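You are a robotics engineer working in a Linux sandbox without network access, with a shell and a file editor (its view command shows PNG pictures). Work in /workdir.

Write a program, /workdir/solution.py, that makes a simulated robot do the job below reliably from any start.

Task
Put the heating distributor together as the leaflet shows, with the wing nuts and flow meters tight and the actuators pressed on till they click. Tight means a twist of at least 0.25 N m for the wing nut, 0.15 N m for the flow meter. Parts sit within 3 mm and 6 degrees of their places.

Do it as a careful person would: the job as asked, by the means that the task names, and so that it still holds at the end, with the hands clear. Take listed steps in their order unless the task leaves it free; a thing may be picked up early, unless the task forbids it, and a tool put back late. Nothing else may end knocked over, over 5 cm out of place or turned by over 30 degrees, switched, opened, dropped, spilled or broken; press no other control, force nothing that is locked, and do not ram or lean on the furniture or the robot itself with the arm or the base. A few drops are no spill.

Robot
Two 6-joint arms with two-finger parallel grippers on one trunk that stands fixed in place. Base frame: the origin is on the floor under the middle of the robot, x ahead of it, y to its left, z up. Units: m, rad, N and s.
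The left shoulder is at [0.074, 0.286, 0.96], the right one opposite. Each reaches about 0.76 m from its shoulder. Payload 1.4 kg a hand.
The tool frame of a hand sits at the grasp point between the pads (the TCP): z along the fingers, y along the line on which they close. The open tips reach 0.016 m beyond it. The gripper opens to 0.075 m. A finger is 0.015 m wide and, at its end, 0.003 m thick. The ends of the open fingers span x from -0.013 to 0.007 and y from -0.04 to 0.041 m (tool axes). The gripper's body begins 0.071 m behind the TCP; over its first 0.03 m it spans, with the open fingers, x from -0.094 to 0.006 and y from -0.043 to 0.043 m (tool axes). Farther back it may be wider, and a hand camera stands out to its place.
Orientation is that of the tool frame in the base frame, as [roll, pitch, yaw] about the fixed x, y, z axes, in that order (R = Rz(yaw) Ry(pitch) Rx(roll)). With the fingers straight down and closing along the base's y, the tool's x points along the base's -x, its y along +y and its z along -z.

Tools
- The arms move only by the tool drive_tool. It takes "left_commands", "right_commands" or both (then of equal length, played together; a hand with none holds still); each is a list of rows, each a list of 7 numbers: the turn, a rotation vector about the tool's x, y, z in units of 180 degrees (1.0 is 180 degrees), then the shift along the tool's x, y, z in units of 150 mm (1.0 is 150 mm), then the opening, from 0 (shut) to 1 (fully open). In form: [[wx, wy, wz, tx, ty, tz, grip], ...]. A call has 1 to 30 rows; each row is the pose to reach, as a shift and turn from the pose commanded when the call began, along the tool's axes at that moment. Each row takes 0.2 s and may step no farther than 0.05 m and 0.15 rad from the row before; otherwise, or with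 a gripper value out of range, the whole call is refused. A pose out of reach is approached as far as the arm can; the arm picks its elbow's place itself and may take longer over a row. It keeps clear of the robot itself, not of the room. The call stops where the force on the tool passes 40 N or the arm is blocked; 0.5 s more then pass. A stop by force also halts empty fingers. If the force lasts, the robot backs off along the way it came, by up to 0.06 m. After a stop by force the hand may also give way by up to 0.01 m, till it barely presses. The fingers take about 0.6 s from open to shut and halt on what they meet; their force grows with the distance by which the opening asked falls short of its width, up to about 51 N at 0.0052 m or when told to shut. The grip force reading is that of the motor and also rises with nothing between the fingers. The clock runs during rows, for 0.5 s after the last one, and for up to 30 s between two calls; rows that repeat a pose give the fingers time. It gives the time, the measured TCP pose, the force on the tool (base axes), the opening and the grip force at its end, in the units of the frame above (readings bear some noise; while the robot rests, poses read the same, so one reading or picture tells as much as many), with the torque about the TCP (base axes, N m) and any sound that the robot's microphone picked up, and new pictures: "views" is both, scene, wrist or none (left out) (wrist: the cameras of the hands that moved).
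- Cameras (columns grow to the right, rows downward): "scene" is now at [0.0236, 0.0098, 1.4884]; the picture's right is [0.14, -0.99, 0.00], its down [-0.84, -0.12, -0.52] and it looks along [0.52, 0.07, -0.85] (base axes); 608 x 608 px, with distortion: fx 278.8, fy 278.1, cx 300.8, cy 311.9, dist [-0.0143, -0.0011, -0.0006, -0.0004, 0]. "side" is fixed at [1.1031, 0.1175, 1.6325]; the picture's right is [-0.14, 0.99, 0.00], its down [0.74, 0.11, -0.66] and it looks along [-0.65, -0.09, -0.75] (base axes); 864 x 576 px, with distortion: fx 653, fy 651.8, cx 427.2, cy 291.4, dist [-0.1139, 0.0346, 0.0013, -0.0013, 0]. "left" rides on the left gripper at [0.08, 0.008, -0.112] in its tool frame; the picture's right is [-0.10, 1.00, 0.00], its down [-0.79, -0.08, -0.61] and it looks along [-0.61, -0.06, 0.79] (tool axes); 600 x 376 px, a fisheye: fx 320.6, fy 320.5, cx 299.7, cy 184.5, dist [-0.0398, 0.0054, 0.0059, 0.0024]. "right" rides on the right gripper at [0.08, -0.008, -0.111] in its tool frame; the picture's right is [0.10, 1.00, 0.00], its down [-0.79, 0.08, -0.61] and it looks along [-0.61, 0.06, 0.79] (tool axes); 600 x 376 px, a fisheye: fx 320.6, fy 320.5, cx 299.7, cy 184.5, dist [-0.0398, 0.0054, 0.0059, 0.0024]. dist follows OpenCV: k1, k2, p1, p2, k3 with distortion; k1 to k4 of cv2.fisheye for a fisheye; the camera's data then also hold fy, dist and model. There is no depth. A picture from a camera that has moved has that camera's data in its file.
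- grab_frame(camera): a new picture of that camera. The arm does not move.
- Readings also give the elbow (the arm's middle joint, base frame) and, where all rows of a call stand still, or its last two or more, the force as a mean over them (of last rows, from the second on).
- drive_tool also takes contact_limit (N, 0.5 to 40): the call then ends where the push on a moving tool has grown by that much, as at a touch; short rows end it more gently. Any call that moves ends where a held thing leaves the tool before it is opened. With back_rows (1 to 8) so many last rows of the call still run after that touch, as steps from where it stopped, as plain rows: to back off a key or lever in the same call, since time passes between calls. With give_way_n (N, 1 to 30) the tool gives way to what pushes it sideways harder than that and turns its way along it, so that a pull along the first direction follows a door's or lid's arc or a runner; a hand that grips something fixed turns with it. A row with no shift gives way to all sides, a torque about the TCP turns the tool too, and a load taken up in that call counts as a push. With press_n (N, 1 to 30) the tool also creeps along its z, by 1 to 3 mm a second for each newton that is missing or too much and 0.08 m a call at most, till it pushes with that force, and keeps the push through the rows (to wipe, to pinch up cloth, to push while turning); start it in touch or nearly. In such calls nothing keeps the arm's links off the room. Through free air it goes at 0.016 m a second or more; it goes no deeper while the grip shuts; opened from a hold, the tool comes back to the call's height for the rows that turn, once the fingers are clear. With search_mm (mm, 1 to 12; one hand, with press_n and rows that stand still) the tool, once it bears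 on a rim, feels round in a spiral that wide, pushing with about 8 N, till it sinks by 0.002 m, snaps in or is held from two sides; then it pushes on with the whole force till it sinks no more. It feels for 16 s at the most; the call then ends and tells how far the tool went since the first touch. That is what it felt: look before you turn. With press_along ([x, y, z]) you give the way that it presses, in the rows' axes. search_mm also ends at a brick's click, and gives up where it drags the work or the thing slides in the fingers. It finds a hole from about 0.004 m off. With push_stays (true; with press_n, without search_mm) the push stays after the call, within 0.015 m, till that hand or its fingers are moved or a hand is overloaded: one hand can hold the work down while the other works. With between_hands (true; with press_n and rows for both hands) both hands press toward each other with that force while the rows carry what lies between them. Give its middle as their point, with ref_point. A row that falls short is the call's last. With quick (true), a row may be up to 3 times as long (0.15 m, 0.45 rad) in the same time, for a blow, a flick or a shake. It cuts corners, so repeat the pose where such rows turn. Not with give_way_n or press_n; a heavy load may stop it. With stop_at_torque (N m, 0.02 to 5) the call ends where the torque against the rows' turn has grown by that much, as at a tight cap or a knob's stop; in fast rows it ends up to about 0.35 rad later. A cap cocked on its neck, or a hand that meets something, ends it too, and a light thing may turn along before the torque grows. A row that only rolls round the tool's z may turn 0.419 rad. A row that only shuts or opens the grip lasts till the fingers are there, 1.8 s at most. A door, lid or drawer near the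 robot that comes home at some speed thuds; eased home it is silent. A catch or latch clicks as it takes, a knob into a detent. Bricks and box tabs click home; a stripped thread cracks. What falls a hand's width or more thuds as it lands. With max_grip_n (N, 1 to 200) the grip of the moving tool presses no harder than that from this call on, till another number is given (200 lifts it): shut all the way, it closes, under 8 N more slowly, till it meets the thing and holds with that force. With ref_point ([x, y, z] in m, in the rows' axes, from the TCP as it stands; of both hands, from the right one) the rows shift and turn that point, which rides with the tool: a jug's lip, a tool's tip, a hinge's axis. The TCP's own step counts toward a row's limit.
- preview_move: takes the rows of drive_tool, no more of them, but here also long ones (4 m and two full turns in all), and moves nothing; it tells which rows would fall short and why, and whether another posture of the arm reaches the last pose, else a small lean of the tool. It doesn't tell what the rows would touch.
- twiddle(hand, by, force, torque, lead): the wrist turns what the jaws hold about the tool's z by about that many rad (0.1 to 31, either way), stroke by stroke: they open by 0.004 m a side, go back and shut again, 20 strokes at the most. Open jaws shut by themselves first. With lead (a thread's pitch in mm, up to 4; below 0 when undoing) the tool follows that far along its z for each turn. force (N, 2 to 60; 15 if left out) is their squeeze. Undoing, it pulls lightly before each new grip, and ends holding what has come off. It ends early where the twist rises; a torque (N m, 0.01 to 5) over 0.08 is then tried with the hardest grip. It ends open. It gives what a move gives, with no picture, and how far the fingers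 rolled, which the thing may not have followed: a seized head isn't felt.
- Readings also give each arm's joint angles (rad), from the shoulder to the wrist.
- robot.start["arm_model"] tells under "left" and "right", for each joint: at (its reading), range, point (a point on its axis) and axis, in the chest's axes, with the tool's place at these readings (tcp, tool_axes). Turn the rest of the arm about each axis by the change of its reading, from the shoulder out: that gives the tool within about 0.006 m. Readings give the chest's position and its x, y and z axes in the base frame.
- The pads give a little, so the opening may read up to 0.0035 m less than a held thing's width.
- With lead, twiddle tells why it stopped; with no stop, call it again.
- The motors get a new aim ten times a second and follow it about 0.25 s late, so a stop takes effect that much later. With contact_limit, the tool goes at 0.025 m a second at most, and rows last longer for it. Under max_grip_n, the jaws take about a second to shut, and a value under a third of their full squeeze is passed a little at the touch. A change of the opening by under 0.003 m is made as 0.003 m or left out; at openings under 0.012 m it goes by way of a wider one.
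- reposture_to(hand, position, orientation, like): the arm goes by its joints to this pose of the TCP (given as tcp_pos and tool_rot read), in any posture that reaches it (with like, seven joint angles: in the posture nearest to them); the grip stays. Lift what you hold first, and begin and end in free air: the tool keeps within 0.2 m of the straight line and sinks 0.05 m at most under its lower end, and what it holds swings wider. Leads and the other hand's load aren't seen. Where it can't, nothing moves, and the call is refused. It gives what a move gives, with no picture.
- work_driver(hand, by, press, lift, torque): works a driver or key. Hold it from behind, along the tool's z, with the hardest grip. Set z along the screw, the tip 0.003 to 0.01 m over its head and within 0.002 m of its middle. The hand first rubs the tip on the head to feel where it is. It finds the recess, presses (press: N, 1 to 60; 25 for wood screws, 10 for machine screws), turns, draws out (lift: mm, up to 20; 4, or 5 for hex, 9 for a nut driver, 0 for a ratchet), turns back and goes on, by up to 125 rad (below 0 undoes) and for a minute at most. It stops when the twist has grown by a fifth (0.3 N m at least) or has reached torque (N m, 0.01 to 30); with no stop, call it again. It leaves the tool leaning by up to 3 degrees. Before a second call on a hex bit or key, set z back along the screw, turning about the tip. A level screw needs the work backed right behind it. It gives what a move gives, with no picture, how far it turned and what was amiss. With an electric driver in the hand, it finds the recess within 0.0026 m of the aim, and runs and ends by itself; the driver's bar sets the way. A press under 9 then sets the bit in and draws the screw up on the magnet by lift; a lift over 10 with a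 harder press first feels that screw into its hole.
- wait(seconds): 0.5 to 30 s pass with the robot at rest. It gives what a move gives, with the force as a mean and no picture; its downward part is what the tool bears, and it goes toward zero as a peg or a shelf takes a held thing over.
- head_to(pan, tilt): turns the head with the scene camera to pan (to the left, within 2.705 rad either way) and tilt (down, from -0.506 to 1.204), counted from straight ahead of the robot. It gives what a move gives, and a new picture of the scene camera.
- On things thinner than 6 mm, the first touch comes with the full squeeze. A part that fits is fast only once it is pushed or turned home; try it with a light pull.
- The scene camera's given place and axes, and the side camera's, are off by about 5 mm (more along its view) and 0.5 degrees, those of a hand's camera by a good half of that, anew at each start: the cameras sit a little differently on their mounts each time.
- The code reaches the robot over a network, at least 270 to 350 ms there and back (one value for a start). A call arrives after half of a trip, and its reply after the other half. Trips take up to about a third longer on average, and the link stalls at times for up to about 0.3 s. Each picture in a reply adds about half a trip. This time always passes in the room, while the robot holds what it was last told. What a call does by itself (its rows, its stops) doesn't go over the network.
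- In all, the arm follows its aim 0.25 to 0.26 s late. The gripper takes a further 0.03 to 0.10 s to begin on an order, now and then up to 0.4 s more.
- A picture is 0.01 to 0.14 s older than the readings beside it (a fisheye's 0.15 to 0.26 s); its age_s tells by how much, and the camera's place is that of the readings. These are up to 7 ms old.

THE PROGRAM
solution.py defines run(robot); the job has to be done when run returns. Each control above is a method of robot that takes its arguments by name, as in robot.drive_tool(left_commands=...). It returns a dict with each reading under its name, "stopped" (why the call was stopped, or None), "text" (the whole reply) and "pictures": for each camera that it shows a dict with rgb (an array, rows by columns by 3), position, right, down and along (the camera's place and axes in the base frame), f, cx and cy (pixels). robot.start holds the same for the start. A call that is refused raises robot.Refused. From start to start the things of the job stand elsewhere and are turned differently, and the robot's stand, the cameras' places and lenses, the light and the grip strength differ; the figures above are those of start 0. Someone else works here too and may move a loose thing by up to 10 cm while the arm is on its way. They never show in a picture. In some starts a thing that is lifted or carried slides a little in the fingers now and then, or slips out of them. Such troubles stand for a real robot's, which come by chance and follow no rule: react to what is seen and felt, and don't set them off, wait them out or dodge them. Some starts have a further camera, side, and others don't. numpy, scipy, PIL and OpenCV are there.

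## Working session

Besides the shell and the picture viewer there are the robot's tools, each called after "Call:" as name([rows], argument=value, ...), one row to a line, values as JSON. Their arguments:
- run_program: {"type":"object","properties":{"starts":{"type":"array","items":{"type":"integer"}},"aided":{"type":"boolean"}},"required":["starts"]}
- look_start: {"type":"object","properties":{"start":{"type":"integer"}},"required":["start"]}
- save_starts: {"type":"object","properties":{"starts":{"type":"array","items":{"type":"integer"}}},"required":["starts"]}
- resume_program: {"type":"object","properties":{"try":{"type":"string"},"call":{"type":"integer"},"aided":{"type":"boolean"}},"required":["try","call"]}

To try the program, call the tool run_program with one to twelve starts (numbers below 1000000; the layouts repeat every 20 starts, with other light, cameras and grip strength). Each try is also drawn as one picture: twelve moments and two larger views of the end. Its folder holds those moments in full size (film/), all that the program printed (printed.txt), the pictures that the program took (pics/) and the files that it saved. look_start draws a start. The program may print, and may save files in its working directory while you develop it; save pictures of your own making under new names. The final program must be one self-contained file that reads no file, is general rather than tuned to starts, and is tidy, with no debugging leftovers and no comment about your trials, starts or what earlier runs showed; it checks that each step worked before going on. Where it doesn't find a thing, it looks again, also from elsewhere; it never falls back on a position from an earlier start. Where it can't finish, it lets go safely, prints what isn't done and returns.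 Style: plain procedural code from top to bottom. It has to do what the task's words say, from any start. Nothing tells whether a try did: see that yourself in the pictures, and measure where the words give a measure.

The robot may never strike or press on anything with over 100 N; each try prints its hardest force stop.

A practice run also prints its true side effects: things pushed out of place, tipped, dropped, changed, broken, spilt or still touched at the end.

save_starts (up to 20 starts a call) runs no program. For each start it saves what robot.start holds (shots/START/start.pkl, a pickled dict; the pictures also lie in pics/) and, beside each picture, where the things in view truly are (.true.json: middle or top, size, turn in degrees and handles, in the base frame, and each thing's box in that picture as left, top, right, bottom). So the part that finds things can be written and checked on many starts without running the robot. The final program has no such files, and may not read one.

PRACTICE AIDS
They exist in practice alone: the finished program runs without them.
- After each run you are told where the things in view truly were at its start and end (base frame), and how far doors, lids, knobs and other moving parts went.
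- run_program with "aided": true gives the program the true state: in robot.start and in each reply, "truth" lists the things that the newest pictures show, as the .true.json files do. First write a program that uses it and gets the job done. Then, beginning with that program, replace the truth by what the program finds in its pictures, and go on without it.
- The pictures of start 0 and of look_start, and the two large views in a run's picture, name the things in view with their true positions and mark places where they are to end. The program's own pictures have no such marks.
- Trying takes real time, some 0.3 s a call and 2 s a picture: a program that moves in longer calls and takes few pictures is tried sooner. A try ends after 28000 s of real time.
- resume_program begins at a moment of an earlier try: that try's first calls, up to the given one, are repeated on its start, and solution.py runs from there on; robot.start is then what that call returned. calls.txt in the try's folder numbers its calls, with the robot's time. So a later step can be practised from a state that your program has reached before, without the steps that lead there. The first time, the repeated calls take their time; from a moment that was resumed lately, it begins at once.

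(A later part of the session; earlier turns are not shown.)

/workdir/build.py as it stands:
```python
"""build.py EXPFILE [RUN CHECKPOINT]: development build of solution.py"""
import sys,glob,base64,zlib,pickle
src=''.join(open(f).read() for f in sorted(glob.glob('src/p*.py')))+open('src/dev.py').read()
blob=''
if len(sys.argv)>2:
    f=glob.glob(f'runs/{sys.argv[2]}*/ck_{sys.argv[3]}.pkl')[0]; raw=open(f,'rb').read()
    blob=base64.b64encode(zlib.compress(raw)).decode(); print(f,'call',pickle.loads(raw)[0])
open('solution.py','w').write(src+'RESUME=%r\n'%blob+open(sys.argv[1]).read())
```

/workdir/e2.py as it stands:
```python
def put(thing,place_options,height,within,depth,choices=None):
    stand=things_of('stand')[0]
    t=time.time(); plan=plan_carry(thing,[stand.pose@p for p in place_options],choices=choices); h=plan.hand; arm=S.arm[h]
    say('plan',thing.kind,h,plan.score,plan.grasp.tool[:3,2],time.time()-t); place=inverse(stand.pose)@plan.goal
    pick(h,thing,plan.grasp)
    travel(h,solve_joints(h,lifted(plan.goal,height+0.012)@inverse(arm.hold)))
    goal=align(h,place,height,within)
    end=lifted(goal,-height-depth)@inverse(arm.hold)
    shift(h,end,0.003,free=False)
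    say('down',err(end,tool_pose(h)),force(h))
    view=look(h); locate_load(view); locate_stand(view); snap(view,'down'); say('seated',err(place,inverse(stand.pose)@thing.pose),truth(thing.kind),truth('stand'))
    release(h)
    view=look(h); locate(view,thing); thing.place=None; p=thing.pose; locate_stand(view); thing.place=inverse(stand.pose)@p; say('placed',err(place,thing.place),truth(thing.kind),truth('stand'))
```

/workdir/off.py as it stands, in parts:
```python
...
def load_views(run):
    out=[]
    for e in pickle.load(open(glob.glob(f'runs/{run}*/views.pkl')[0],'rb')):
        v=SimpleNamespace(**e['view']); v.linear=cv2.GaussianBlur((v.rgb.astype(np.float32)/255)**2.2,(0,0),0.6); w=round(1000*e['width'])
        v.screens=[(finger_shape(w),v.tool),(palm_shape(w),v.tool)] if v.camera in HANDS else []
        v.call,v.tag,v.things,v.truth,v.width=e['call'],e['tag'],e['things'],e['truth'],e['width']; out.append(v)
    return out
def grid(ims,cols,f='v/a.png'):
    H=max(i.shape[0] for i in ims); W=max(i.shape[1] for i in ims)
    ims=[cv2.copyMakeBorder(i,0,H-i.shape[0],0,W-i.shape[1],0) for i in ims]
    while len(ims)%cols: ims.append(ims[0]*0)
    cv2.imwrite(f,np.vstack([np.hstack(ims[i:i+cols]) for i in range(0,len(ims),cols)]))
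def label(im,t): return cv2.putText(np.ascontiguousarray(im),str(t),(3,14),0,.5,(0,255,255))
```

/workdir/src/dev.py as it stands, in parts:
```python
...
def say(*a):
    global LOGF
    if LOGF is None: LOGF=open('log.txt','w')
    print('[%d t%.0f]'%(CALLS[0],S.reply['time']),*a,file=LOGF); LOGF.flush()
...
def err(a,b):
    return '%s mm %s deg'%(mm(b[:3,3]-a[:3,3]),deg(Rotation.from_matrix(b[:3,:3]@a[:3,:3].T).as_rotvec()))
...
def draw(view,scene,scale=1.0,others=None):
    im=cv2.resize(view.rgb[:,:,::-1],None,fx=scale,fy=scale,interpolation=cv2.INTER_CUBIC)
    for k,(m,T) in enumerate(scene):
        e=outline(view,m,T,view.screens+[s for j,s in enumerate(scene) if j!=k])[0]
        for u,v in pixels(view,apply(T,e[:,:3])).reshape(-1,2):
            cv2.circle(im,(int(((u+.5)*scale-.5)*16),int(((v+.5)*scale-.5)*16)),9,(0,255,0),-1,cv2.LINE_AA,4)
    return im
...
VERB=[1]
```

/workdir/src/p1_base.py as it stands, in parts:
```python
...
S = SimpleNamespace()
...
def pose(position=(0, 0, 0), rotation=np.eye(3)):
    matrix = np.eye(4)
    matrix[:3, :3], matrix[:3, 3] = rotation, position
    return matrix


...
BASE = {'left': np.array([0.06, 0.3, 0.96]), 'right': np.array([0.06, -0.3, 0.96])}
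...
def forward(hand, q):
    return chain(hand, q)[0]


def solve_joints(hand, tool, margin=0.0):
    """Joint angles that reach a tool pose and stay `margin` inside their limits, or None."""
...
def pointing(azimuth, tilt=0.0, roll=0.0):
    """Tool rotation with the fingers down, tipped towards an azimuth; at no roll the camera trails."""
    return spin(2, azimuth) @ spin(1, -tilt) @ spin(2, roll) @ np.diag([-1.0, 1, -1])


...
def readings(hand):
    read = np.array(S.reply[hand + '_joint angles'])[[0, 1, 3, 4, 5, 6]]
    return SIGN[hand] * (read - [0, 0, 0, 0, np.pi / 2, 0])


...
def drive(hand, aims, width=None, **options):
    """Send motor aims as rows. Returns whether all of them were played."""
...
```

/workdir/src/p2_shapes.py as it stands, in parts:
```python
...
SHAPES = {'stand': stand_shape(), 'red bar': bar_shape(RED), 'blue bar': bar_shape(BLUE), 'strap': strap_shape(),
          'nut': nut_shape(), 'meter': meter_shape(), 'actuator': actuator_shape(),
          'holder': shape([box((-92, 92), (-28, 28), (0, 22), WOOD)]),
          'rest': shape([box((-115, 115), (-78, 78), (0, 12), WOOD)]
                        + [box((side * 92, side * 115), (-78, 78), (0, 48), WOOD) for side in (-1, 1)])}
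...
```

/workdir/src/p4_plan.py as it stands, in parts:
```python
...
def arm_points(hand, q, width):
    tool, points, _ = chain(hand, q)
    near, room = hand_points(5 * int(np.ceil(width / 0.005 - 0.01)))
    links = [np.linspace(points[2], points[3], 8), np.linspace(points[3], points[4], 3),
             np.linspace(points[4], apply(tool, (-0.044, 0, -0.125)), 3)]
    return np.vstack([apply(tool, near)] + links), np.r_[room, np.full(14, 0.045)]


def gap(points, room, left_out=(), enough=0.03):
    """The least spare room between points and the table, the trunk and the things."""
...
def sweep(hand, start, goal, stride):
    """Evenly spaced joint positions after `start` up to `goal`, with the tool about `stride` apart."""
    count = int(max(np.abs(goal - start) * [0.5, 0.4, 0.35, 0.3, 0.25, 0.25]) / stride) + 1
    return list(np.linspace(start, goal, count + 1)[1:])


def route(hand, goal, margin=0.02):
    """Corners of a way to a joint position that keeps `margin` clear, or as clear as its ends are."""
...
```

```bash
cd /workdir; cut -c1-260 runs/011*/log.txt | grep -v "taken"; cat > sv.py <<'E'
"""sv.py RUN cols scale [tags/indices]: stored views with the models drawn in"""
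from off import *
V=load_views(sys.argv[1]); cols=int(sys.argv[2]); sc=float(sys.argv[3]); sel=sys.argv[4:]
crop=None
if sel and sel[0].startswith('crop='): crop=[int(int(a)*sc) for a in sel[0][5:].split(',')]; sel=sel[1:]
plain='plain' in sel; sel=[a for a in sel if a!='plain']
ims=[]
for i,v in enumerate(V):
    if sel and v.tag not in sel and 'c%d'%v.call not in sel and str(i) not in sel: continue
    im=draw(v,[] if plain else [(SHAPES[k],P) for k,P in v.things],sc)
    if crop: im=im[crop[1]:crop[3],crop[0]:crop[2]]
    ims.append(label(im,'%d c%d %s'%(i,v.call,v.tag)))
grid(ims,cols); print(len(V),len(ims))
E
python3 sv.py 011 3 1
```

```text
[43 t132] plan red bar left 1.4281022304578785 [ 0.      0.4226 -0.9063] 0.40331363677978516
[44 t137]     follow 17 want [-614.  1235.  -959.8 -113.1 -320.4 -862.4] miss [ -1.   11.  -19.4   5.1   9.   -4.6] lead [ 1.  -1.   1.  -1.   0.2  1. ] [ 3.6  0.2 -0.3] mm [-0.3 -0.6  0. ] deg [-9.1, -5.4, -1.3]
[45 t137] locate red bar 0.46 200 [-0.1 -0.5 -2.6] mm [ 1.4  0.1 -0.3] deg
[46 t140]     follow 5 want [   8.9   13.5   80.8 -111.6  -23.6   23.7] miss [ 3.8  4.8 -6.6 13.6  2.6  7.3] lead [-1.  1. -1. -1. -1. -1.] [-2.9 -0.1 -1.1] mm [-0.5  0.6 -0.2] deg [1.1, -0.8, 2.6]
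[47 t140] locate red bar 0.43 186 [ 0.1 -0.4  0.1] mm [ 0.6 -0.2  0.3] deg
[48 t142]     follow 3 want [  3.1  15.3  25.4 -63.6  -7.6  -3.7] miss [ 0.4  1.5  5.6 -2.4  0.6 -9.1] lead [ 0.6  0.8  1.  -1.  -1.   1. ] [-0.6 -0.7 -2.3] mm [-0.2 -0.1  0.5] deg [0.7, 1.4, 4.4]
[49 t144]     follow 1 want [-0.4 -1.5 -5.6  2.4 -0.6  9.1] miss [  4.    3.9 -29.1   7.   -1.8  -8.3] lead [ 1.   0.9  1.  -1.  -1.  -0.5] [3.3 5.7 6.3] mm [ 0.7 -1.   0.7] deg [-1.4, -1.7, -0.6]
[50 t145]     follow 1 want [-4.  -3.9 29.1 -7.   1.8  8.3] miss [ 1.2  2.4 -4.4 -0.4 -6.8  4. ] lead [ 0.1 -0.7  0.4  0.6 -0.9  1. ] [-0.6  2.   0.3] mm [ 0.4  0.2 -0. ] deg [5.7, 4.7, 0.6]
[51 t147]     follow 1 want [-1.2 -2.4  4.4  0.4  6.8 -4. ] miss [ 1.2  2.4  5.7 -3.5 -1.8  4.7] lead [-1.  -1.   1.  -1.   1.   0.8] [-1.7 -0.  -2.7] mm [-0.1  0.4 -0.1] deg [6.3, 5.9, 0.1]
[52 t148]     follow 1 want [-1.2 -2.4 -5.7  3.5  1.8 -4.7] miss [ -3.2   2.4 -14.8   9.2   6.6   0.7] lead [-1.  -1.   0.7 -0.3  1.  -1. ] [ 3.2 -0.9  2.6] mm [-0.2 -0.4 -0.3] deg [-3.6, -1.0, -2.7]
[52 t148] at grasp [ 3.2 -0.9  2.6] mm [-0.2 -0.4 -0.3] deg
[53 t150] closed 0.0257 57.0 ([3.19, 3.07, -0.81], [-0.02, 0.32, -0.05])
[54 t152]     follow 7 want [  -0.   -25.2 -112.9  138.1   -0.    -0. ] miss [  0.   25.2  22.2   9.9  21.5 -16. ] lead [-0.6 -1.  -0.3  0.4  0.6 -1. ] [ -5.   -9.5 -20.1] mm [-3.   1.4  0.5] deg [-3.2, -3.4, -8.6]
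[54 t152] lifted [ -5.   -9.5 -20.1] mm [-3.   1.4  0.5] deg 0.0257 ([-3.2, -3.4, -8.6], [0.07, -0.08, -0.05])
[55 t154]     follow 3 want [ -0.  -25.2 -22.2  -9.9 -21.5  16. ] miss [-3.6 21.2 -0.8 -3.1 21.  -6. ] lead [-0.6 -1.  -1.   1.  -0.6 -0.1] [  3.1  -4.7 -10.9] mm [-1.5 -0.1 -0.3] deg [3.8, 2.2, -8.9]
[56 t156]     follow 2 want [  3.6 -21.2   0.8   3.1 -21.    6. ] miss [ 0.7 -2.8  0.9 11.1  6.   4.4] lead [-0.2 -1.  -1.  -0.8 -1.   1. ] [-1.8 -2.1  0.5] mm [-0.6  0.3 -0.3] deg [5.1, 3.7, -6.9]
[57 t156] load 0.47 206 [-0.1  1.1  0.3] mm [ 0.4 -3.4  0.6] deg [0.3 0.2 0.3 2.4 8.5 1.5]
[58 t162]     follow 19 want [-565.9 -413.2  660.1 -313.8  400.7  951.5] miss [ -7.5   7.2  23.4   0.1 -47.1  14.1] lead [ 0.9 -1.  -0.2  0.3 -1.   0.7] [-8.5  4.1 -9.6] mm [ 2.6  2.1 -0.2] deg [1.0, -0.5, -3.6]
[59 t162] load 0.57 258 [ 0.6 -0.8  0.4] mm [-0.2 -2.   0.1] deg [0.3 0.1 0.2 2.4 9.1 1.6]
[59 t162] stand 0.65 86 [1.7 3.9 1.3] mm [ 0.1 -0.1  0.6] deg [0.5 0.4 0.5 5.3 8.  7. ]
[59 t162] align [10.6 -0.8 -0.5] mm [-2.6 -0.2  1. ] deg
[60 t164]     follow 3 want [ 16.8  42.6 -65.8  26.2  43.  -15.1] miss [11.2 -4.6  0.6  0.4 -6.   0.1] lead [-1.  1.  1. -1.  1.  1.] [-0.7  5.9  1.7] mm [ 0.4 -0.2  0.7] deg [-7.7, -0.9, -7.3]
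[61 t166]     follow 1 want [-11.2   4.6  -0.6  -0.4   6.   -0.1] miss [ 9.2  0.4 -4.5  2.3 -1.  -2.7] lead [-0.2  1.  -1.   1.   1.  -1. ] [0.2 4.2 1. ] mm [ 0.  -0.1  0.7] deg [-8.0, -0.7, -7.1]
[62 t167]     follow 1 want [-9.2 -0.4  4.5 -2.3  1.   2.7] miss [-5.   1.1 -5.2  4.8 -1.   1.7] lead [-1.   1.  -0.8  0.5  1.  -0.8] [ 0.6 -1.9  0.8] mm [ 0.1  0.  -0.4] deg [-1.0, 0.3, -4.6]
[63 t167] load 0.57 260 [ 0.8 -1.   0.4] mm [0.1 0.3 0. ] deg [0.3 0.1 0.2 2.2 8.8 1.6]
[63 t167] stand 0.68 77 [ 0.4 -3.   0.1] mm [-0.1  0.  -0.5] deg [0.6 0.5 0.5 6.2 8.1 6.2]
[63 t167] align [ 0.6 -0.4 -0. ] mm [-0.1 -0.4 -0. ] deg
[64 t171]     follow 11 want [   0.5   38.9   73.2 -118.1    3.2   -0.1] miss [ -4.2  -4.6 -17.2  24.1  -0.2   0.9] lead [-0.4  0.5  1.  -1.   1.   0.9] [ 0.8 -1.7  5.7] mm [ 0.   0.1 -0.3] deg [2.9, 0.7, 2.8]
[64 t171] down [ 0.8 -1.7  5.7] mm [ 0.   0.1 -0.3] deg ([2.9, 0.7, 2.8], [-0.02, 0.07, 0.03])
[65 t171] load 0.62 280 [-0.3  0.3 -0.4] mm [-0.4 -0.5 -0.2] deg [0.3 0.1 0.2 2.1 8.  1.5]
[65 t171] stand 0.66 90 [ 0.  -1.  -0.4] mm [-0.  -0.2 -0.3] deg [0.6 0.3 0.4 3.9 8.6 6.2]
[65 t171] seated [-0.2  1.4  0.4] mm [0.2 0.4 0.3] deg [('red flow bar', [0.496, 0.377, 0.804], -90.0, 2)] [('distributor stand', [0.44, 0.36, 0.793], -90.0, 0)]
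[67 t176]     follow 6 want [   4.9 -102.7    7.3   95.6    1.8    4.5] miss [ -3.9 -37.3  -4.2 -41.   -1.8   4.6] lead [ 0.5  1.   1.  -1.   1.   0.8] [13.6  0.6 19.7] mm [ 0.8 -4.7 -0.4] deg [6.3, 1.2, 0.5]
[68 t176] locate red bar 0.62 223 [ 0.1  0.7 -1. ] mm [-0. -1. -0.] deg
[68 t176] stand 0.6 12 [-0.5  4.1 -3.2] mm [ 0.   0.2 -0.1] deg [ 3.1  3.3  3.3 14.5 14.9 26.9]
[68 t176] placed [3.1 1.8 2.8] mm [1.5 0.4 0.4] deg [('red flow bar', [0.496, 0.377, 0.804], -90.0, 0)] [('distributor stand', [0.44, 0.36, 0.793], -90.0, 0)]
[68 t176] plan blue bar left 1.160798608960092 [ 0.      0.6428 -0.766 ] 0.22331643104553223
[69 t182]     follow 11 want [ 600.8  493.  -600.7   76.3 -556.2 -858.5] miss [  0.2   3.  -23.6  14.7   0.6   2.1] lead [ 1.  -1.   0.7  1.   1.   0.7] [1.7 1.6 5. ] mm [ 0.2 -0.2 -0.1] deg [-5.5, -4.8, -0.3]
[70 t182] locate blue bar 0.4 154 [ 2.  -0.8 -0.6] mm [ 1.2 -0.  -0.5] deg
[71 t184]     follow 5 want [ 14.2  51.6  12.2 -87.4  -2.2  29.7] miss [-1.2 -2.6 20.4 -9.2  0.2 -2.7] lead [ 1.  1. -1.  1. -1. -1.] [-1.6 -2.6 -4.6] mm [-0.3  0.3  0. ] deg [1.4, 1.7, 1.9]
[72 t184] locate blue bar 0.31 118 [-0.8 -0.4  0.5] mm [ 1.6 -0.1  0.4] deg
[73 t187]     follow 3 want [  7.8  21.9  -0.2 -56.5 -16.8  13.4] miss [-1.8 -0.9 11.5  7.5 -2.8  0.9] lead [ 1.  1.  0. -1. -1.  1.] [-2.9 -3.6 -3.9] mm [-0.6  0.9 -0.1] deg [-5.0, -4.4, 1.6]
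[74 t188]     follow 1 want [  1.8   0.9 -11.5  -7.5   2.8  -0.9] miss [ 2.1  9.7 -7.5 -5.1 -2.6  8.4] lead [ 1.   1.  -0.7 -1.  -0.8  0.9] [-0.3  2.3 -2.3] mm [ 0.2  0.3 -0.2] deg [-2.2, -2.7, -0.4]
[75 t190]     follow 1 want [-2.1 -9.7  7.5  5.1  2.6 -8.4] miss [  2.2   7.1  -0.2 -12.9  -2.6  -3.5] lead [ 0.8  0.6 -0.6 -0.7  1.  -0.4] [ 0.2  2.4 -2.6] mm [ 0.3 -0.3  0.3] deg [8.4, 7.2, -0.1]
[76 t191]     follow 1 want [-2.2 -7.1  0.2 12.9  2.6  3.5] miss [ 0.2  7.1  1.8 -7.9 -1.6  0.9] lead [-1.  -1.   1.   1.   1.  -0.8] [-0.1  0.4 -3.8] mm [0.  0.1 0. ] deg [6.0, 6.7, -0.5]
[77 t193]     follow 1 want [-0.2 -7.1 -1.8  7.9  1.6 -0.9] miss [ 0.2  4.1 -4.5 14.7  5.5  4. ] lead [-1.  -1.   0.9  1.   1.   0.9] [-1.3 -2.2 -2.4] mm [-0.8  0.6 -0.3] deg [-1.0, -1.3, -2.7]
[77 t193] at grasp [-1.3 -2.2 -2.4] mm [-0.8  0.6 -0.3] deg
[78 t194] closed 0.0272 57.1 ([0.62, 1.67, -0.92], [0.14, -0.18, -0.02])
[79 t197]     follow 7 want [  0.  -35.9 -92.3 128.2  -0.    0. ] miss [ -1.8  33.9  21.4  46.2  39.2 -25.4] lead [-1.  -1.  -0.7  0.1  0.7 -0.2] [ -7.2 -17.9 -31.6] mm [-5.4  2.  -0. ] deg [-4.5, -2.8, -9.0]
[79 t197] lifted [ -7.2 -17.9 -31.6] mm [-5.4  2.  -0. ] deg 0.0272 ([-4.5, -2.8, -9.0], [0.07, -0.05, 0.08])
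[80 t199]     follow 4 want [  1.8 -33.9 -21.4 -46.2 -39.2  25.4] miss [-2.  19.9 -1.6 25.6 34.2 -3.4] lead [-0.8 -1.  -1.   1.  -1.   1. ] [  0.1  -9.1 -14.5] mm [-3.   0.5 -0.9] deg [1.2, 0.1, -8.9]
[81 t200]     follow 2 want [  2.  -19.9   1.6 -25.6 -34.2   3.4] miss [-1.  -4.4 -0.2  6.6  8.2  8.1] lead [ 1. -1. -1. -1. -1.  1.] [ 0.5 -1.8  1.5] mm [-0.4  0.1 -0.6] deg [8.8, 7.8, -5.7]
[82 t200] load 0.32 127 [-0.3  1.3  3.9] mm [-0.6  1.8 -0.4] deg [ 0.2  0.3  0.3  2.9 11.2  2.3]
[84 t210]     follow 31 want [ -509.  -1099.3  1598.2  -654.2   680.2   880. ] miss [ -11.    59.6   34.6 -104.8  -68.6   33.5] lead [ 1.  -0.8  0.6 -1.  -1.   0.5] [  2.4  10.1 -17.3] mm [4.3 0.2 0.5] deg [-0.5, -0.8, 1.6]
[85 t210] load 0.08 34 [ 0.5 -0.6 -0.4] mm [ 0.6 -0.2 -0.2] deg [ 0.6  0.4  0.4  5.1 22.2  4.6]
[85 t210] stand 0.39 128 [-1.4 -0.1  3. ] mm [-0.2  1.2 -0.1] deg [0.4 0.7 0.4 6.2 2.9 5.1]
[85 t210] align [ -1.9 -11.6   9.3] mm [-3.8  1.3 -0.3] deg
[86 t212]     follow 3 want [  4.  -22.  -45.4 100.5  52.1 -31.3] miss [ 17.9   2.   13.2  -9.9 -33.1  20.3] lead [-1.  1.  1. -1.  1.  1.] [-5.  11.3 -4. ] mm [2.1 0.7 1.3] deg [0.1, -1.1, -9.8]
[87 t214]     follow 2 want [-17.9  -2.  -13.2   9.9  33.1 -20.3] miss [  6.   -1.1   3.2   8.  -17.1  -2.7] lead [-1. -1. -1.  1.  1. -1.] [-3.6  3.9 -1.8] mm [0.5 0.7 1.1] deg [0.2, 1.5, -9.3]
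[88 t215]     follow 1 want [-6.   1.1 -3.2 -8.  17.1  2.7] miss [ 1.  -1.9 -0.8 14.5 11.3 -2.7] lead [-1.  -1.  -1.   0.5  1.  -1. ] [-2.3 -2.3 -0.7] mm [-0.7  0.5 -0.2] deg [-3.9, 0.0, -8.0]
[89 t215] load 0.42 170 [-2.  -1.   1.1] mm [ 0.9  9.2 -2.1] deg [0.3 0.2 0.3 2.8 9.7 2.4]
[89 t215] stand 0.45 144 [ 2.1 -1.8 -0.7] mm [0.5 0.1 2.2] deg [0.2 0.6 0.3 4.  2.7 4.2]
[89 t215] align [8.4 0.4 0.7] mm [ 3.1 -9.6  1.3] deg
[90 t218]     follow 6 want [ -26.3  -64.7  177.  -292.   -44.4  -24.7] miss [ 5.3  2.6 -1.8 32.  16.5  8.7] lead [-1.   0.2 -1.  -1.   0.4  1. ] [-5.6 -1.9 -4.7] mm [-0.7  1.7 -0.7] deg [2.6, 3.2, -2.8]
[91 t220]     follow 1 want [ -5.3  -2.6   1.8 -32.  -16.5  -8.7] miss [ 1.3  2.6  5.3 11.   7.5  1.7] lead [-1. -1.  1. -1. -1. -1.] [-4.1 -1.6 -4.2] mm [-0.4  1.  -0.3] deg [2.4, 5.0, -3.0]
[92 t221]     follow 1 want [ -1.3  -2.6  -5.3 -11.   -7.5  -1.7] miss [-10.2  -1.5   6.   11.   -5.7  -4.8] lead [-1.  -1.   0.8 -1.  -1.  -1. ] [-3.7 -3.4 -3.3] mm [-0.2  0.9 -0.2] deg [-2.5, 1.9, -8.6]
[93 t221] load 0.41 150 [-2.8 -0.1  2.5] mm [-0.3  2.9 -0.2] deg [0.2 0.3 0.3 3.5 8.  2.4]
[93 t221] stand 0.36 97 [ 1.9 -0.1  1.1] mm [ 0.4 -0.2 -0.5] deg [0.3 0.8 0.4 4.8 3.1 6.6]
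[93 t221] align [3.9 3.4 4.5] mm [ 0.5 -3.9 -0.9] deg
[94 t224]     follow 3 want [  23.4  -17.7   51.8 -100.2   33.7   21.4] miss [ -5.9  14.8  -3.6   7.2  -0.9 -11.9] lead [ 0.1 -0.9 -1.  -1.  -0.7 -0.7] [-1.2 -2.6 -4.4] mm [-0.7  1.   0.1] deg [4.6, 1.1, -5.5]
[95 t225]     follow 1 want [  5.9 -14.8   3.6  -7.2   0.9  11.9] miss [ -5.9   7.8  12.6 -23.3   0.1  -7.9] lead [ 1. -1.  1. -1.  1.  1.] [-0.7 -2.5 -3. ] mm [-0.3 -0.2 -0.1] deg [3.9, -0.4, -6.7]
[96 t227]     follow 1 want [  5.9  -7.8 -12.6  23.3  -0.1   7.9] miss [  9.2  -4.5  11.2 -22.2   0.4  -2.9] lead [ 1.  -1.   0.4  0.5  1.   1. ] [-0.   2.8  1.1] mm [ 0.1 -0.9  0.6] deg [-0.7, -1.6, -11.0]
[97 t227] load 0.34 123 [-0.2  0.5 -3.3] mm [-0.3  3.1 -0.4] deg [0.2 0.2 0.3 3.5 7.5 2.2]
[97 t227] stand 0.64 111 [ 4.1 -2.9 -0.2] mm [-0.3 -2.  -1.3] deg [0.8 1.3 0.7 8.8 4.3 9.9]
[97 t227] align [ 5.7 -4.9 -4.8] mm [-0.3 -4.2 -2.6] deg
[98 t229]     follow 3 want [  14.1   46.2   67.1 -180.4   61.1   16.1] miss [  8.8  12.1 -20.9  14.8  -8.5 -11.1] lead [-0.  -0.8 -1.   1.   0.9  1. ] [3.1 4.7 0.6] mm [-0.4  0.4  1.3] deg [-0.7, -0.9, 0.4]
[99 t231]     follow 1 want [ -8.8 -12.1  20.9 -14.8   8.5  11.1] miss [  5.9   3.1  11.1 -37.6  -0.5   4.3] lead [ 0.  1.  1. -1.  1.  1.] [1.6 2.6 2. ] mm [ 0.6 -1.3  0.2] deg [4.9, 2.8, -7.4]
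[100 t232]     follow 1 want [ -5.9  -3.1 -11.1  37.6   0.5  -4.3] miss [-14.6 -15.9  -0.1 -23.6  -0.5   5.9] lead [-1.  -1.   1.   1.   1.   0.8] [ 6.1 -3.1  9.1] mm [ 0.8 -2.2 -1. ] deg [-0.6, 0.7, -11.8]
[101 t232] load 0.32 116 [0.1 0.  1. ] mm [-0.1 -1.  -0.2] deg [0.2 0.3 0.4 4.4 8.8 2.5]
[101 t232] stand 0.56 64 [-2.6 -1.4  1.7] mm [ 0.2  0.3 -1. ] deg [ 2.1  3.7  1.9  7.9  8.4 17.3]
[101 t232] align [-10.9   2.2  -7.3] mm [-0.5  3.5 -0.1] deg
[102 t235]     follow 3 want [ 18.1 -13.9 -18.   97.   12.1  16.8] miss [ -0.6 -19.3   5.   -3.    4.9  -0.8] lead [ 0.6 -0.3 -1.   1.   1.  -1. ] [ 0.7 -0.9  4.7] mm [ 0.1 -1.  -0.2] deg [-0.5, -1.8, -11.4]
[103 t236]     follow 1 want [ 0.6 19.3 -5.   3.  -4.9  0.8] miss [ -0.6 -14.   -5.1  12.3  -7.2   1.8] lead [ 1.  -0.2 -1.   1.   0.7  1. ] [0.9 1.3 3.8] mm [ 0.4 -0.3  0.2] deg [-5.7, -1.0, -5.9]
[104 t238]     follow 1 want [  0.6  14.    5.1 -12.3   7.2  -1.8] miss [ 2.6 12.8 -5.8 14.4 -1.1  5.2] lead [ 1.   1.  -0.8  0.2 -0.6  0.9] [-1.8  0.8 -4.3] mm [-0.   1.2  0. ] deg [-1.5, -0.7, -2.3]
[105 t238] load 0.35 120 [-1.8 -0.2 -0.8] mm [-0.5  6.4 -0.3] deg [ 0.3  0.3  0.4  3.5 15.8  2.2]
[105 t238] stand 0.51 93 [-3.5  3.3  0.3] mm [-0.5  0.5 -0.1] deg [0.5 0.8 0.5 6.5 3.9 8.8]
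[105 t238] align [2.7 3.1 4.9] mm [-1.  -7.  -1.1] deg
[106 t240]     follow 5 want [  60.1   20.8   98.  -231.1   93.8    1.3] miss [ -7.2  34.4 -11.   11.1  -9.8  -1.7] lead [ 0.7  0.5  1.  -1.   1.  -1. ] [-1.  -1.1 -8.9] mm [-0.4  2.   0.1] deg [0.5, -0.6, -1.4]
[107 t242]     follow 1 want [  7.2 -34.4  11.  -11.1   9.8   1.7] miss [ -0.2  -7.6  15.3 -39.3   5.3  -5.3] lead [ 1.  1.  1. -1.  1. -0.] [ 1.2 -0.8  4.6] mm [ 0.2 -1.8 -0.1] deg [4.9, 1.2, -7.2]
[108 t243]     follow 1 want [  0.2   7.6 -15.3  39.3  -5.3   5.3] miss [  1.4   9.    8.8 -30.3   0.6  -5.3] lead [ 1.  -1.   0.3  1.   0.7  1. ] [ 0.5  0.3 -0. ] mm [-0.1 -0.7  0.2] deg [-5.0, -2.0, -5.8]
[109 t243] load 0.4 141 [-0.2  0.5  0.4] mm [-0.4  2.1 -0.3] deg [ 0.2  0.2  0.3  3.1 12.3  1.9]
[109 t243] stand 0.72 86 [-0.3 -2.3  2.1] mm [ 0.3 -0.5  0.6] deg [ 1.7  2.6  1.2  6.   4.9 11.4]
[109 t243] align [-1.  -4.1  2. ] mm [ 0.2 -1.9 -0.2] deg
[110 t245]     follow 2 want [-11.3  -1.7  37.7 -71.5  -3.6  -9.4] miss [-0.5  4.1  1.5  4.9 -1.7 -2.4] lead [ 0.8  0.6 -1.   1.  -1.   1. ] [-1.6 -0.5 -2.7] mm [-0.3  0.6  0.1] deg [2.4, 2.7, -5.4]
[111 t247]     follow 1 want [ 0.5 -4.1 -1.5 -4.9  1.7  2.4] miss [ 2.4  4.1  1.2  0.9  2.4 -2.6] lead [-0.9 -1.   1.  -1.  -0.9 -0.9] [-1.  -0.  -1.7] mm [-0.3  0.3  0.1] deg [0.4, -0.1, -9.4]
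[112 t248]     follow 1 want [-2.4 -4.1 -1.2 -0.9 -2.4  2.6] miss [ 1.7 -8.5  1.3  0.9  7.6 -2.6] lead [-0.7 -1.  -0.6 -1.   0.7  1. ] [ 0.2 -0.8  2. ] mm [-0.2 -0.4 -0.2] deg [-0.8, 0.9, -10.2]
[113 t248]    >> drive_tool {} stopped in row 14 (left hand): the held thing left the tool; the commanded pose is now the measured one | left joints allow a turn about the tool's z of: [1.222, -2.269] / stopped in row 14 (left hand): the held thing left the to
[113 t252]     follow 12 want [  -1.7  269.9   35.7 -299.4   -7.6    2.6] miss [  1.7 -25.3 -19.5 -84.6  28.6   2.4] lead [-1.  -0.6 -1.  -1.  -1.   1. ] [20.7  2.4 30.2] mm [ 1.7 -7.3 -1.5] deg [-4.3, 0.7, 3.1]
[113 t252] down [20.7  2.4 30.2] mm [ 1.7 -7.3 -1.5] deg ([-4.3, 0.7, 3.1], [-0.02, 0.08, -0.01])
[114 t252] load 0.05 18 [ 0.9 -0.1  0.7] mm [ 0.4 -0.5 -0.2] deg [ 0.5  0.5  0.8  6.1 30.1  4.2]
[114 t252] stand 0.46 73 [-3.1  0.3 -0.8] mm [-0.4  0.2  0.9] deg [0.7 0.6 0.5 5.7 4.7 9.8]
[114 t252] seated [-2.6 28.  25.8] mm [ 8.   1.7 -2.6] deg [('blue return bar', [0.402, 0.379, 0.824], -96.0, 43)] [('distributor stand', [0.44, 0.36, 0.793], -90.0, 0)]
[116 t257]     follow 6 want [  80.9 -257.3  115.9  152.7   76.    30.1] miss [  5.1 -20.7 -35.9   7.9  15.6 -14.1] lead [-1.  1.  1. -1. -1.  1.] [11.7  3.3 15.9] mm [ 0.  -2.6 -0.3] deg [3.1, 0.5, -1.7]
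[117 t257] locate blue bar 0.07 24 [-3.  -5.  -0.8] mm [-0.7 -0.2 -1.4] deg
[117 t257] stand 0.0 0 [ 0.   0.  -4.4] mm [-0.   0.3  0. ] deg [ 6.  6.  4. 15. 15. 30.]
[117 t257] placed [ 2.4 24.6 29.3] mm [ 8.5  0.9 -4. ] deg [('blue return bar', [0.401, 0.379, 0.821], -97.0, 36)] [('distributor stand', [0.44, 0.36, 0.793], -90.0, 0)]
[117 t257] checkpoint bars
19 19
```

View /workdir/v/a.png

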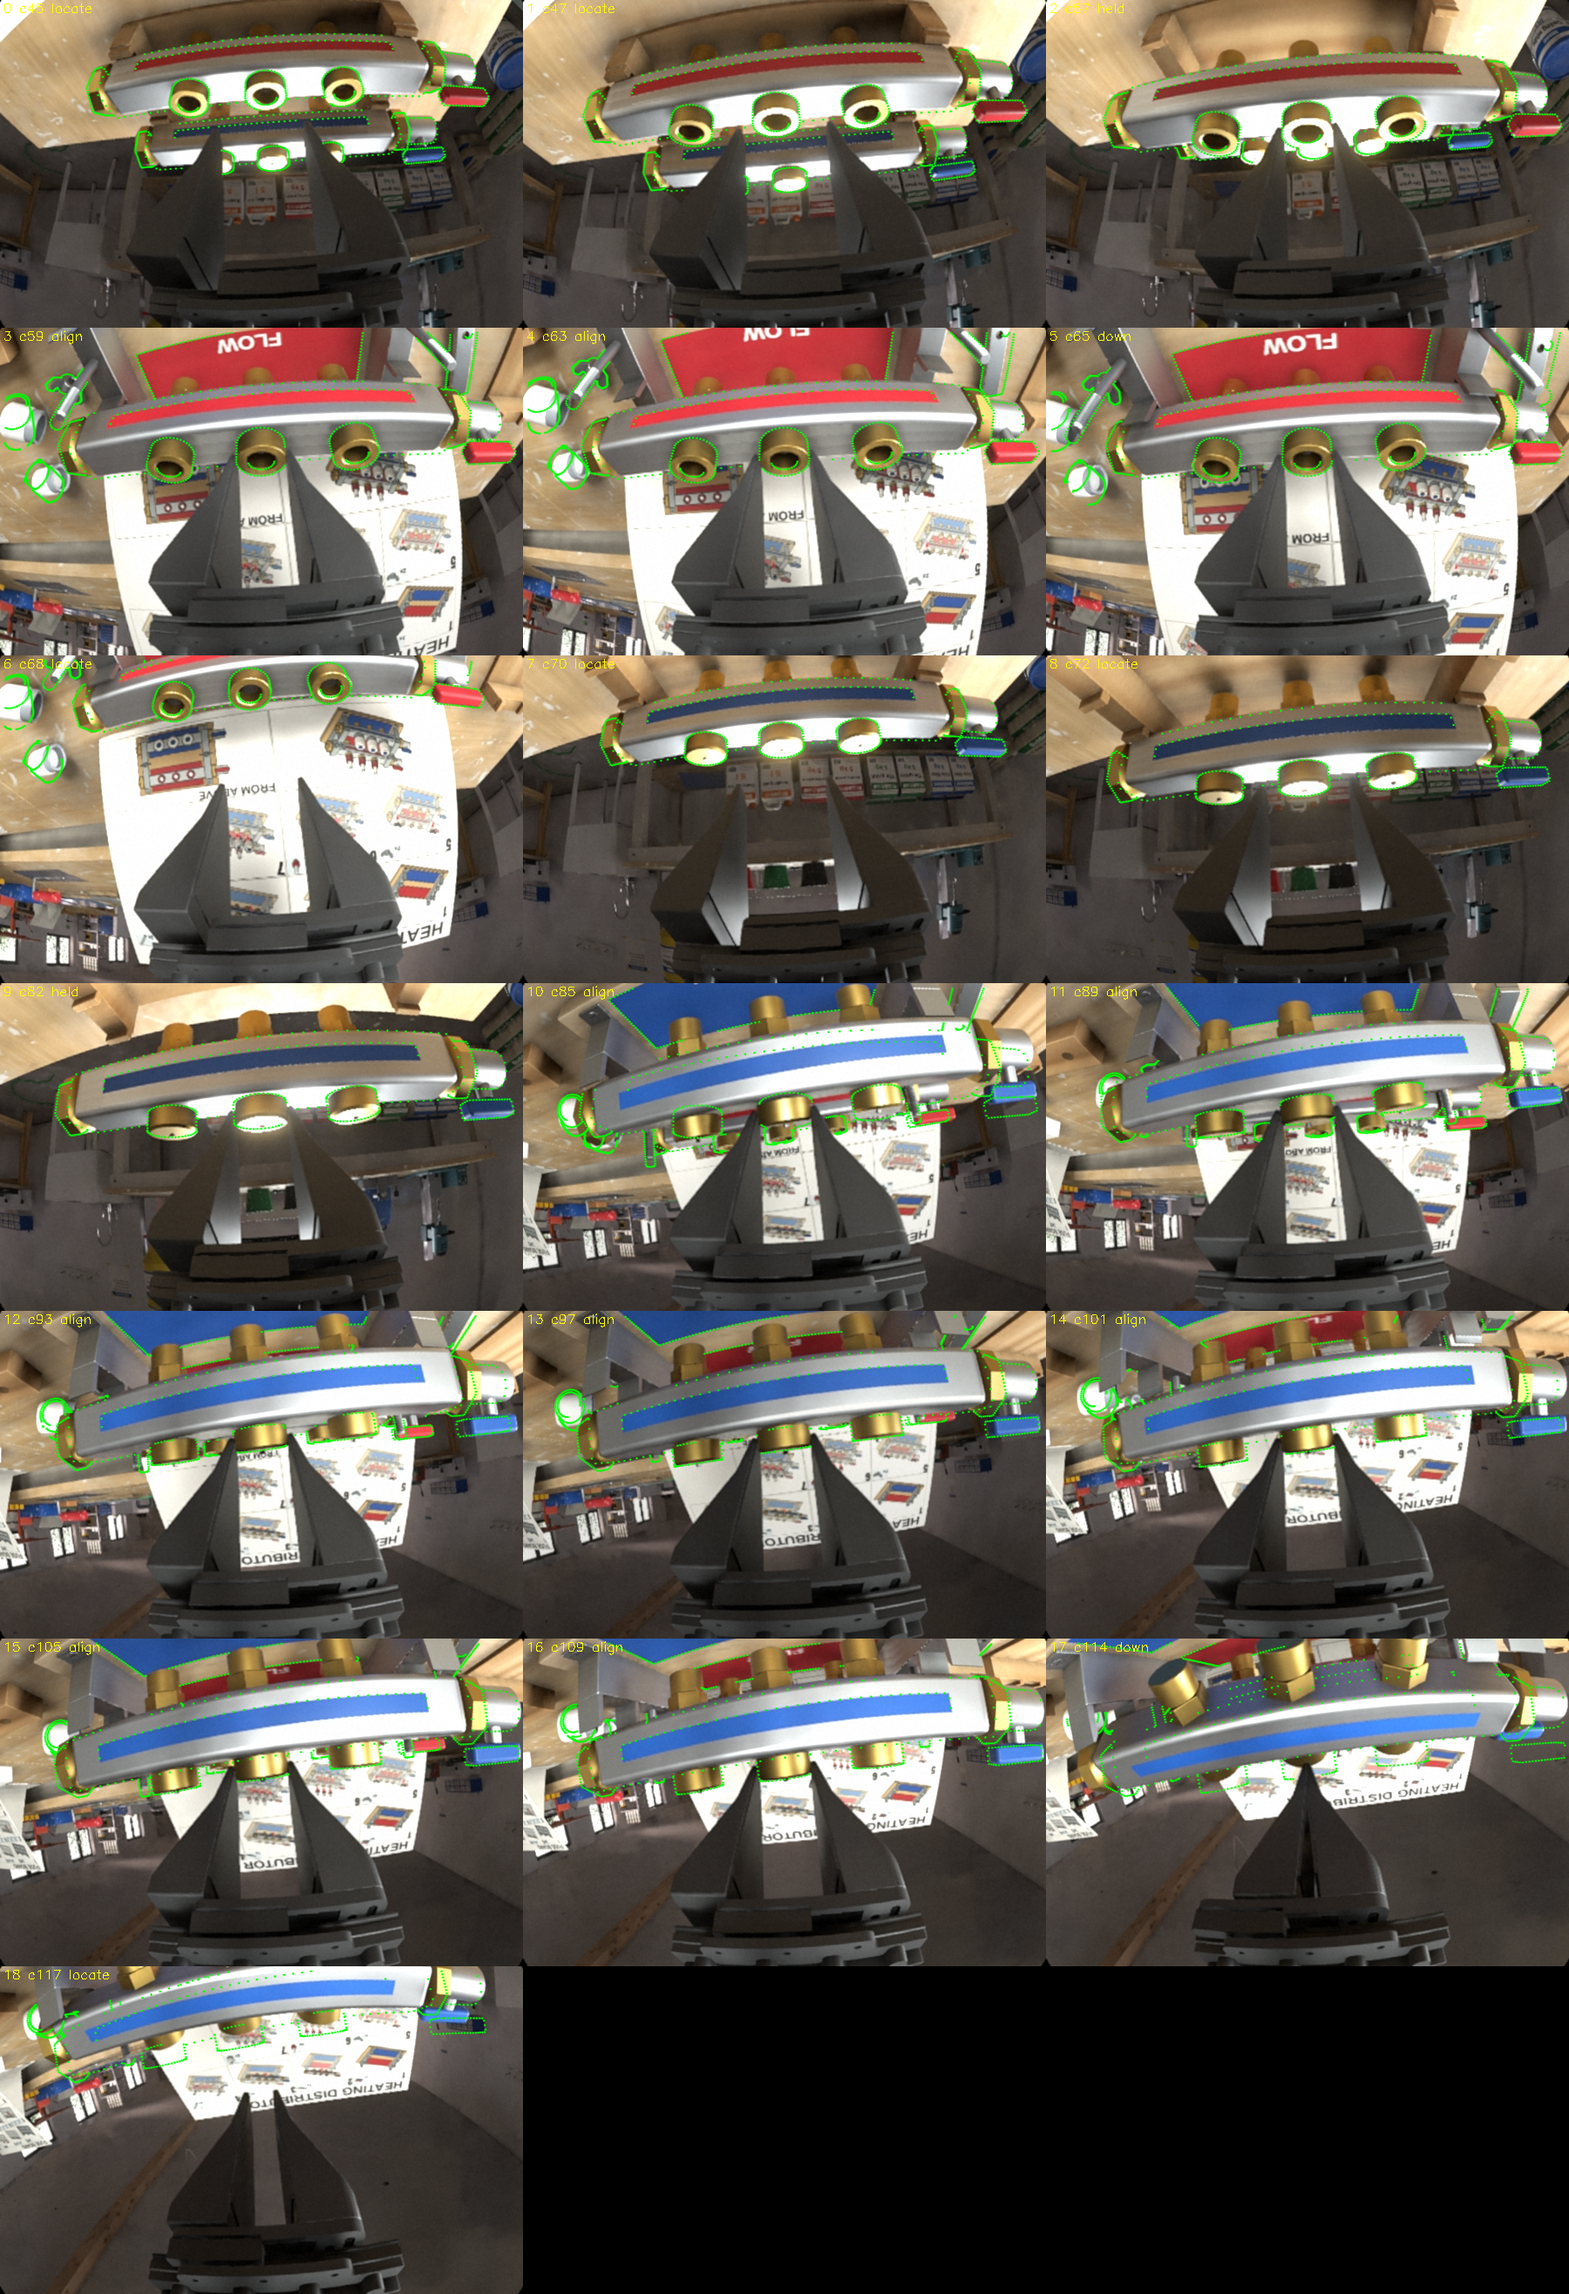

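```bash
cd /workdir; cat > e3.py <<'E'
def resync(h):
    S.reply=S.robot.reposture_to(hand=h,position=list(S.reply[h+'_tcp_pos']),orientation=list(S.reply[h+'_tool_rot']))
def main():
    h='left'; arm=S.arm[h]; rng=np.random.default_rng(1); data=[]; VERB[0]=0
    P=pose(S.reply[h+'_tcp_pos'],Rotation.from_euler('xyz',S.reply[h+'_tool_rot']).as_matrix())
    say('fk',err(P,forward(h,readings(h))))
    resync(h); say(S.reply['text']); arm.aim=solve_joints(h,P,-1)
    def rec(tag,sg):
        r=S.reply; data.append(dict(tag=tag,sign=sg,aim=arm.aim.copy(),q=readings(h),r={k:v for k,v in r.items() if k not in('pictures','truth','text')}))
    def goal():
        while 1:
            b=rng.uniform(-1,1.2); r=rng.uniform(.35,.68); p=BASE[h]+[r*np.cos(b),r*np.sin(b),rng.uniform(-.08,.05)]
            q=solve_joints(h,pose(p,pointing(b+rng.uniform(-1,1),rng.uniform(0.2,1))),0.2)
            if q is not None and gap(*arm_points(h,q,.075),enough=.07)>.06: return q
    def go(q,sg,amp,n,far=True):
        aims=[]
        if far:
            c=route(h,q-sg*amp,0.028); aims=[x-arm.offset for a,b in zip(c,c[1:]) if a is not b for x in sweep(h,a,b,.035)]
        else: aims=[q-arm.offset-sg*amp]
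        aims+=[q-arm.offset-sg*amp]+[q-arm.offset-sg*amp*(1-k/n) for k in range(1,n+1)]+[q-arm.offset]*2
        assert drive(h,aims)
    for i in range(36):
        q=goal(); sg=rng.choice([-1,1],6); go(q,sg,.08,4); rec('A',sg)
        if i==0: say(S.reply['text'])
        if i%12==0:
            for amp,n in((.06,1),(.06,3),(.06,8)):
                for k in range(5):
                    go(q+rng.uniform(-.005,.005,6),sg,amp,n,False); rec('B%d_%d'%(i,n),sg)
    pickle.dump(data,open('id.pkl','wb'))
E
cat e1.py e2.py e3.py > exp.py; python3 build.py exp.py 009 cal
```

```text
runs/009_start5/ck_cal.pkl call 43
```

Call:
resume_program(try="009_start5", call=43, aided=true)

```text
start 5: the program ran to its end; ended at 447 s after 86 calls; force stops 0; side effects: none; picture: runs/012_start5/film.png
truly, at the start (base frame, m): distributor stand middle [0.44, 0.36, 0.793], turned -90.0 degrees; red flow bar middle [0.427, 0.666, 0.788], turned 1.0 degrees; blue return bar middle [0.425, 0.754, 0.788], turned 1.0 degrees; clamp strap middle [0.46, 0.556, 0.747], turned 105.0 degrees; clamp strap middle [0.249, 0.259, 0.747], turned 7.0 degrees; wing nut middle [0.474, 0.187, 0.748], turned 38.0 degrees; wing nut middle [0.461, -0.073, 0.748], turned 108.0 degrees; flow meter middle [0.234, 0.421, 0.753], turned -122.0 degrees; valve actuator middle [0.483, 0.108, 0.76], turned 54.0 degrees; flow meter middle [0.323, 0.08, 0.753], turned 175.0 degrees; valve actuator middle [0.231, 0.123, 0.76], turned -45.0 degrees; flow meter middle [0.233, -0.012, 0.753], turned -145.0 degrees; valve actuator middle [0.585, 0.066, 0.76], turned 93.0 degrees; meter holder middle [0.368, 0.066, 0.751], turned -102.0 degrees; thumb screw middle [0.3, -0.195, 0.762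], turned -90.0 degrees; thumb screw middle [0.3, -0.237, 0.762], turned -90.0 degrees
truly, at the end (base frame, m): distributor stand middle [0.44, 0.36, 0.793], turned -90.0 degrees; red flow bar middle [0.427, 0.666, 0.788], turned 1.0 degrees; blue return bar middle [0.425, 0.754, 0.788], turned 1.0 degrees; clamp strap middle [0.46, 0.556, 0.747], turned 105.0 degrees; clamp strap middle [0.249, 0.259, 0.747], turned 7.0 degrees; wing nut middle [0.474, 0.187, 0.748], turned 38.0 degrees; wing nut middle [0.461, -0.073, 0.748], turned 108.0 degrees; flow meter middle [0.234, 0.421, 0.753], turned -122.0 degrees; valve actuator middle [0.483, 0.108, 0.76], turned 54.0 degrees; flow meter middle [0.323, 0.08, 0.753], turned 175.0 degrees; valve actuator middle [0.231, 0.123, 0.76], turned -45.0 degrees; flow meter middle [0.233, -0.012, 0.753], turned -145.0 degrees; valve actuator middle [0.585, 0.066, 0.76], turned 93.0 degrees; bar rest middle [0.443, 0.71, 0.76], turned 1.0 degrees; cable entry plate middle [0.275, -0.505, 0.753], turned -90.0 degrees; cable entry plate middle [0.325, -0.505, 0.753], turned -90.0 degrees
```

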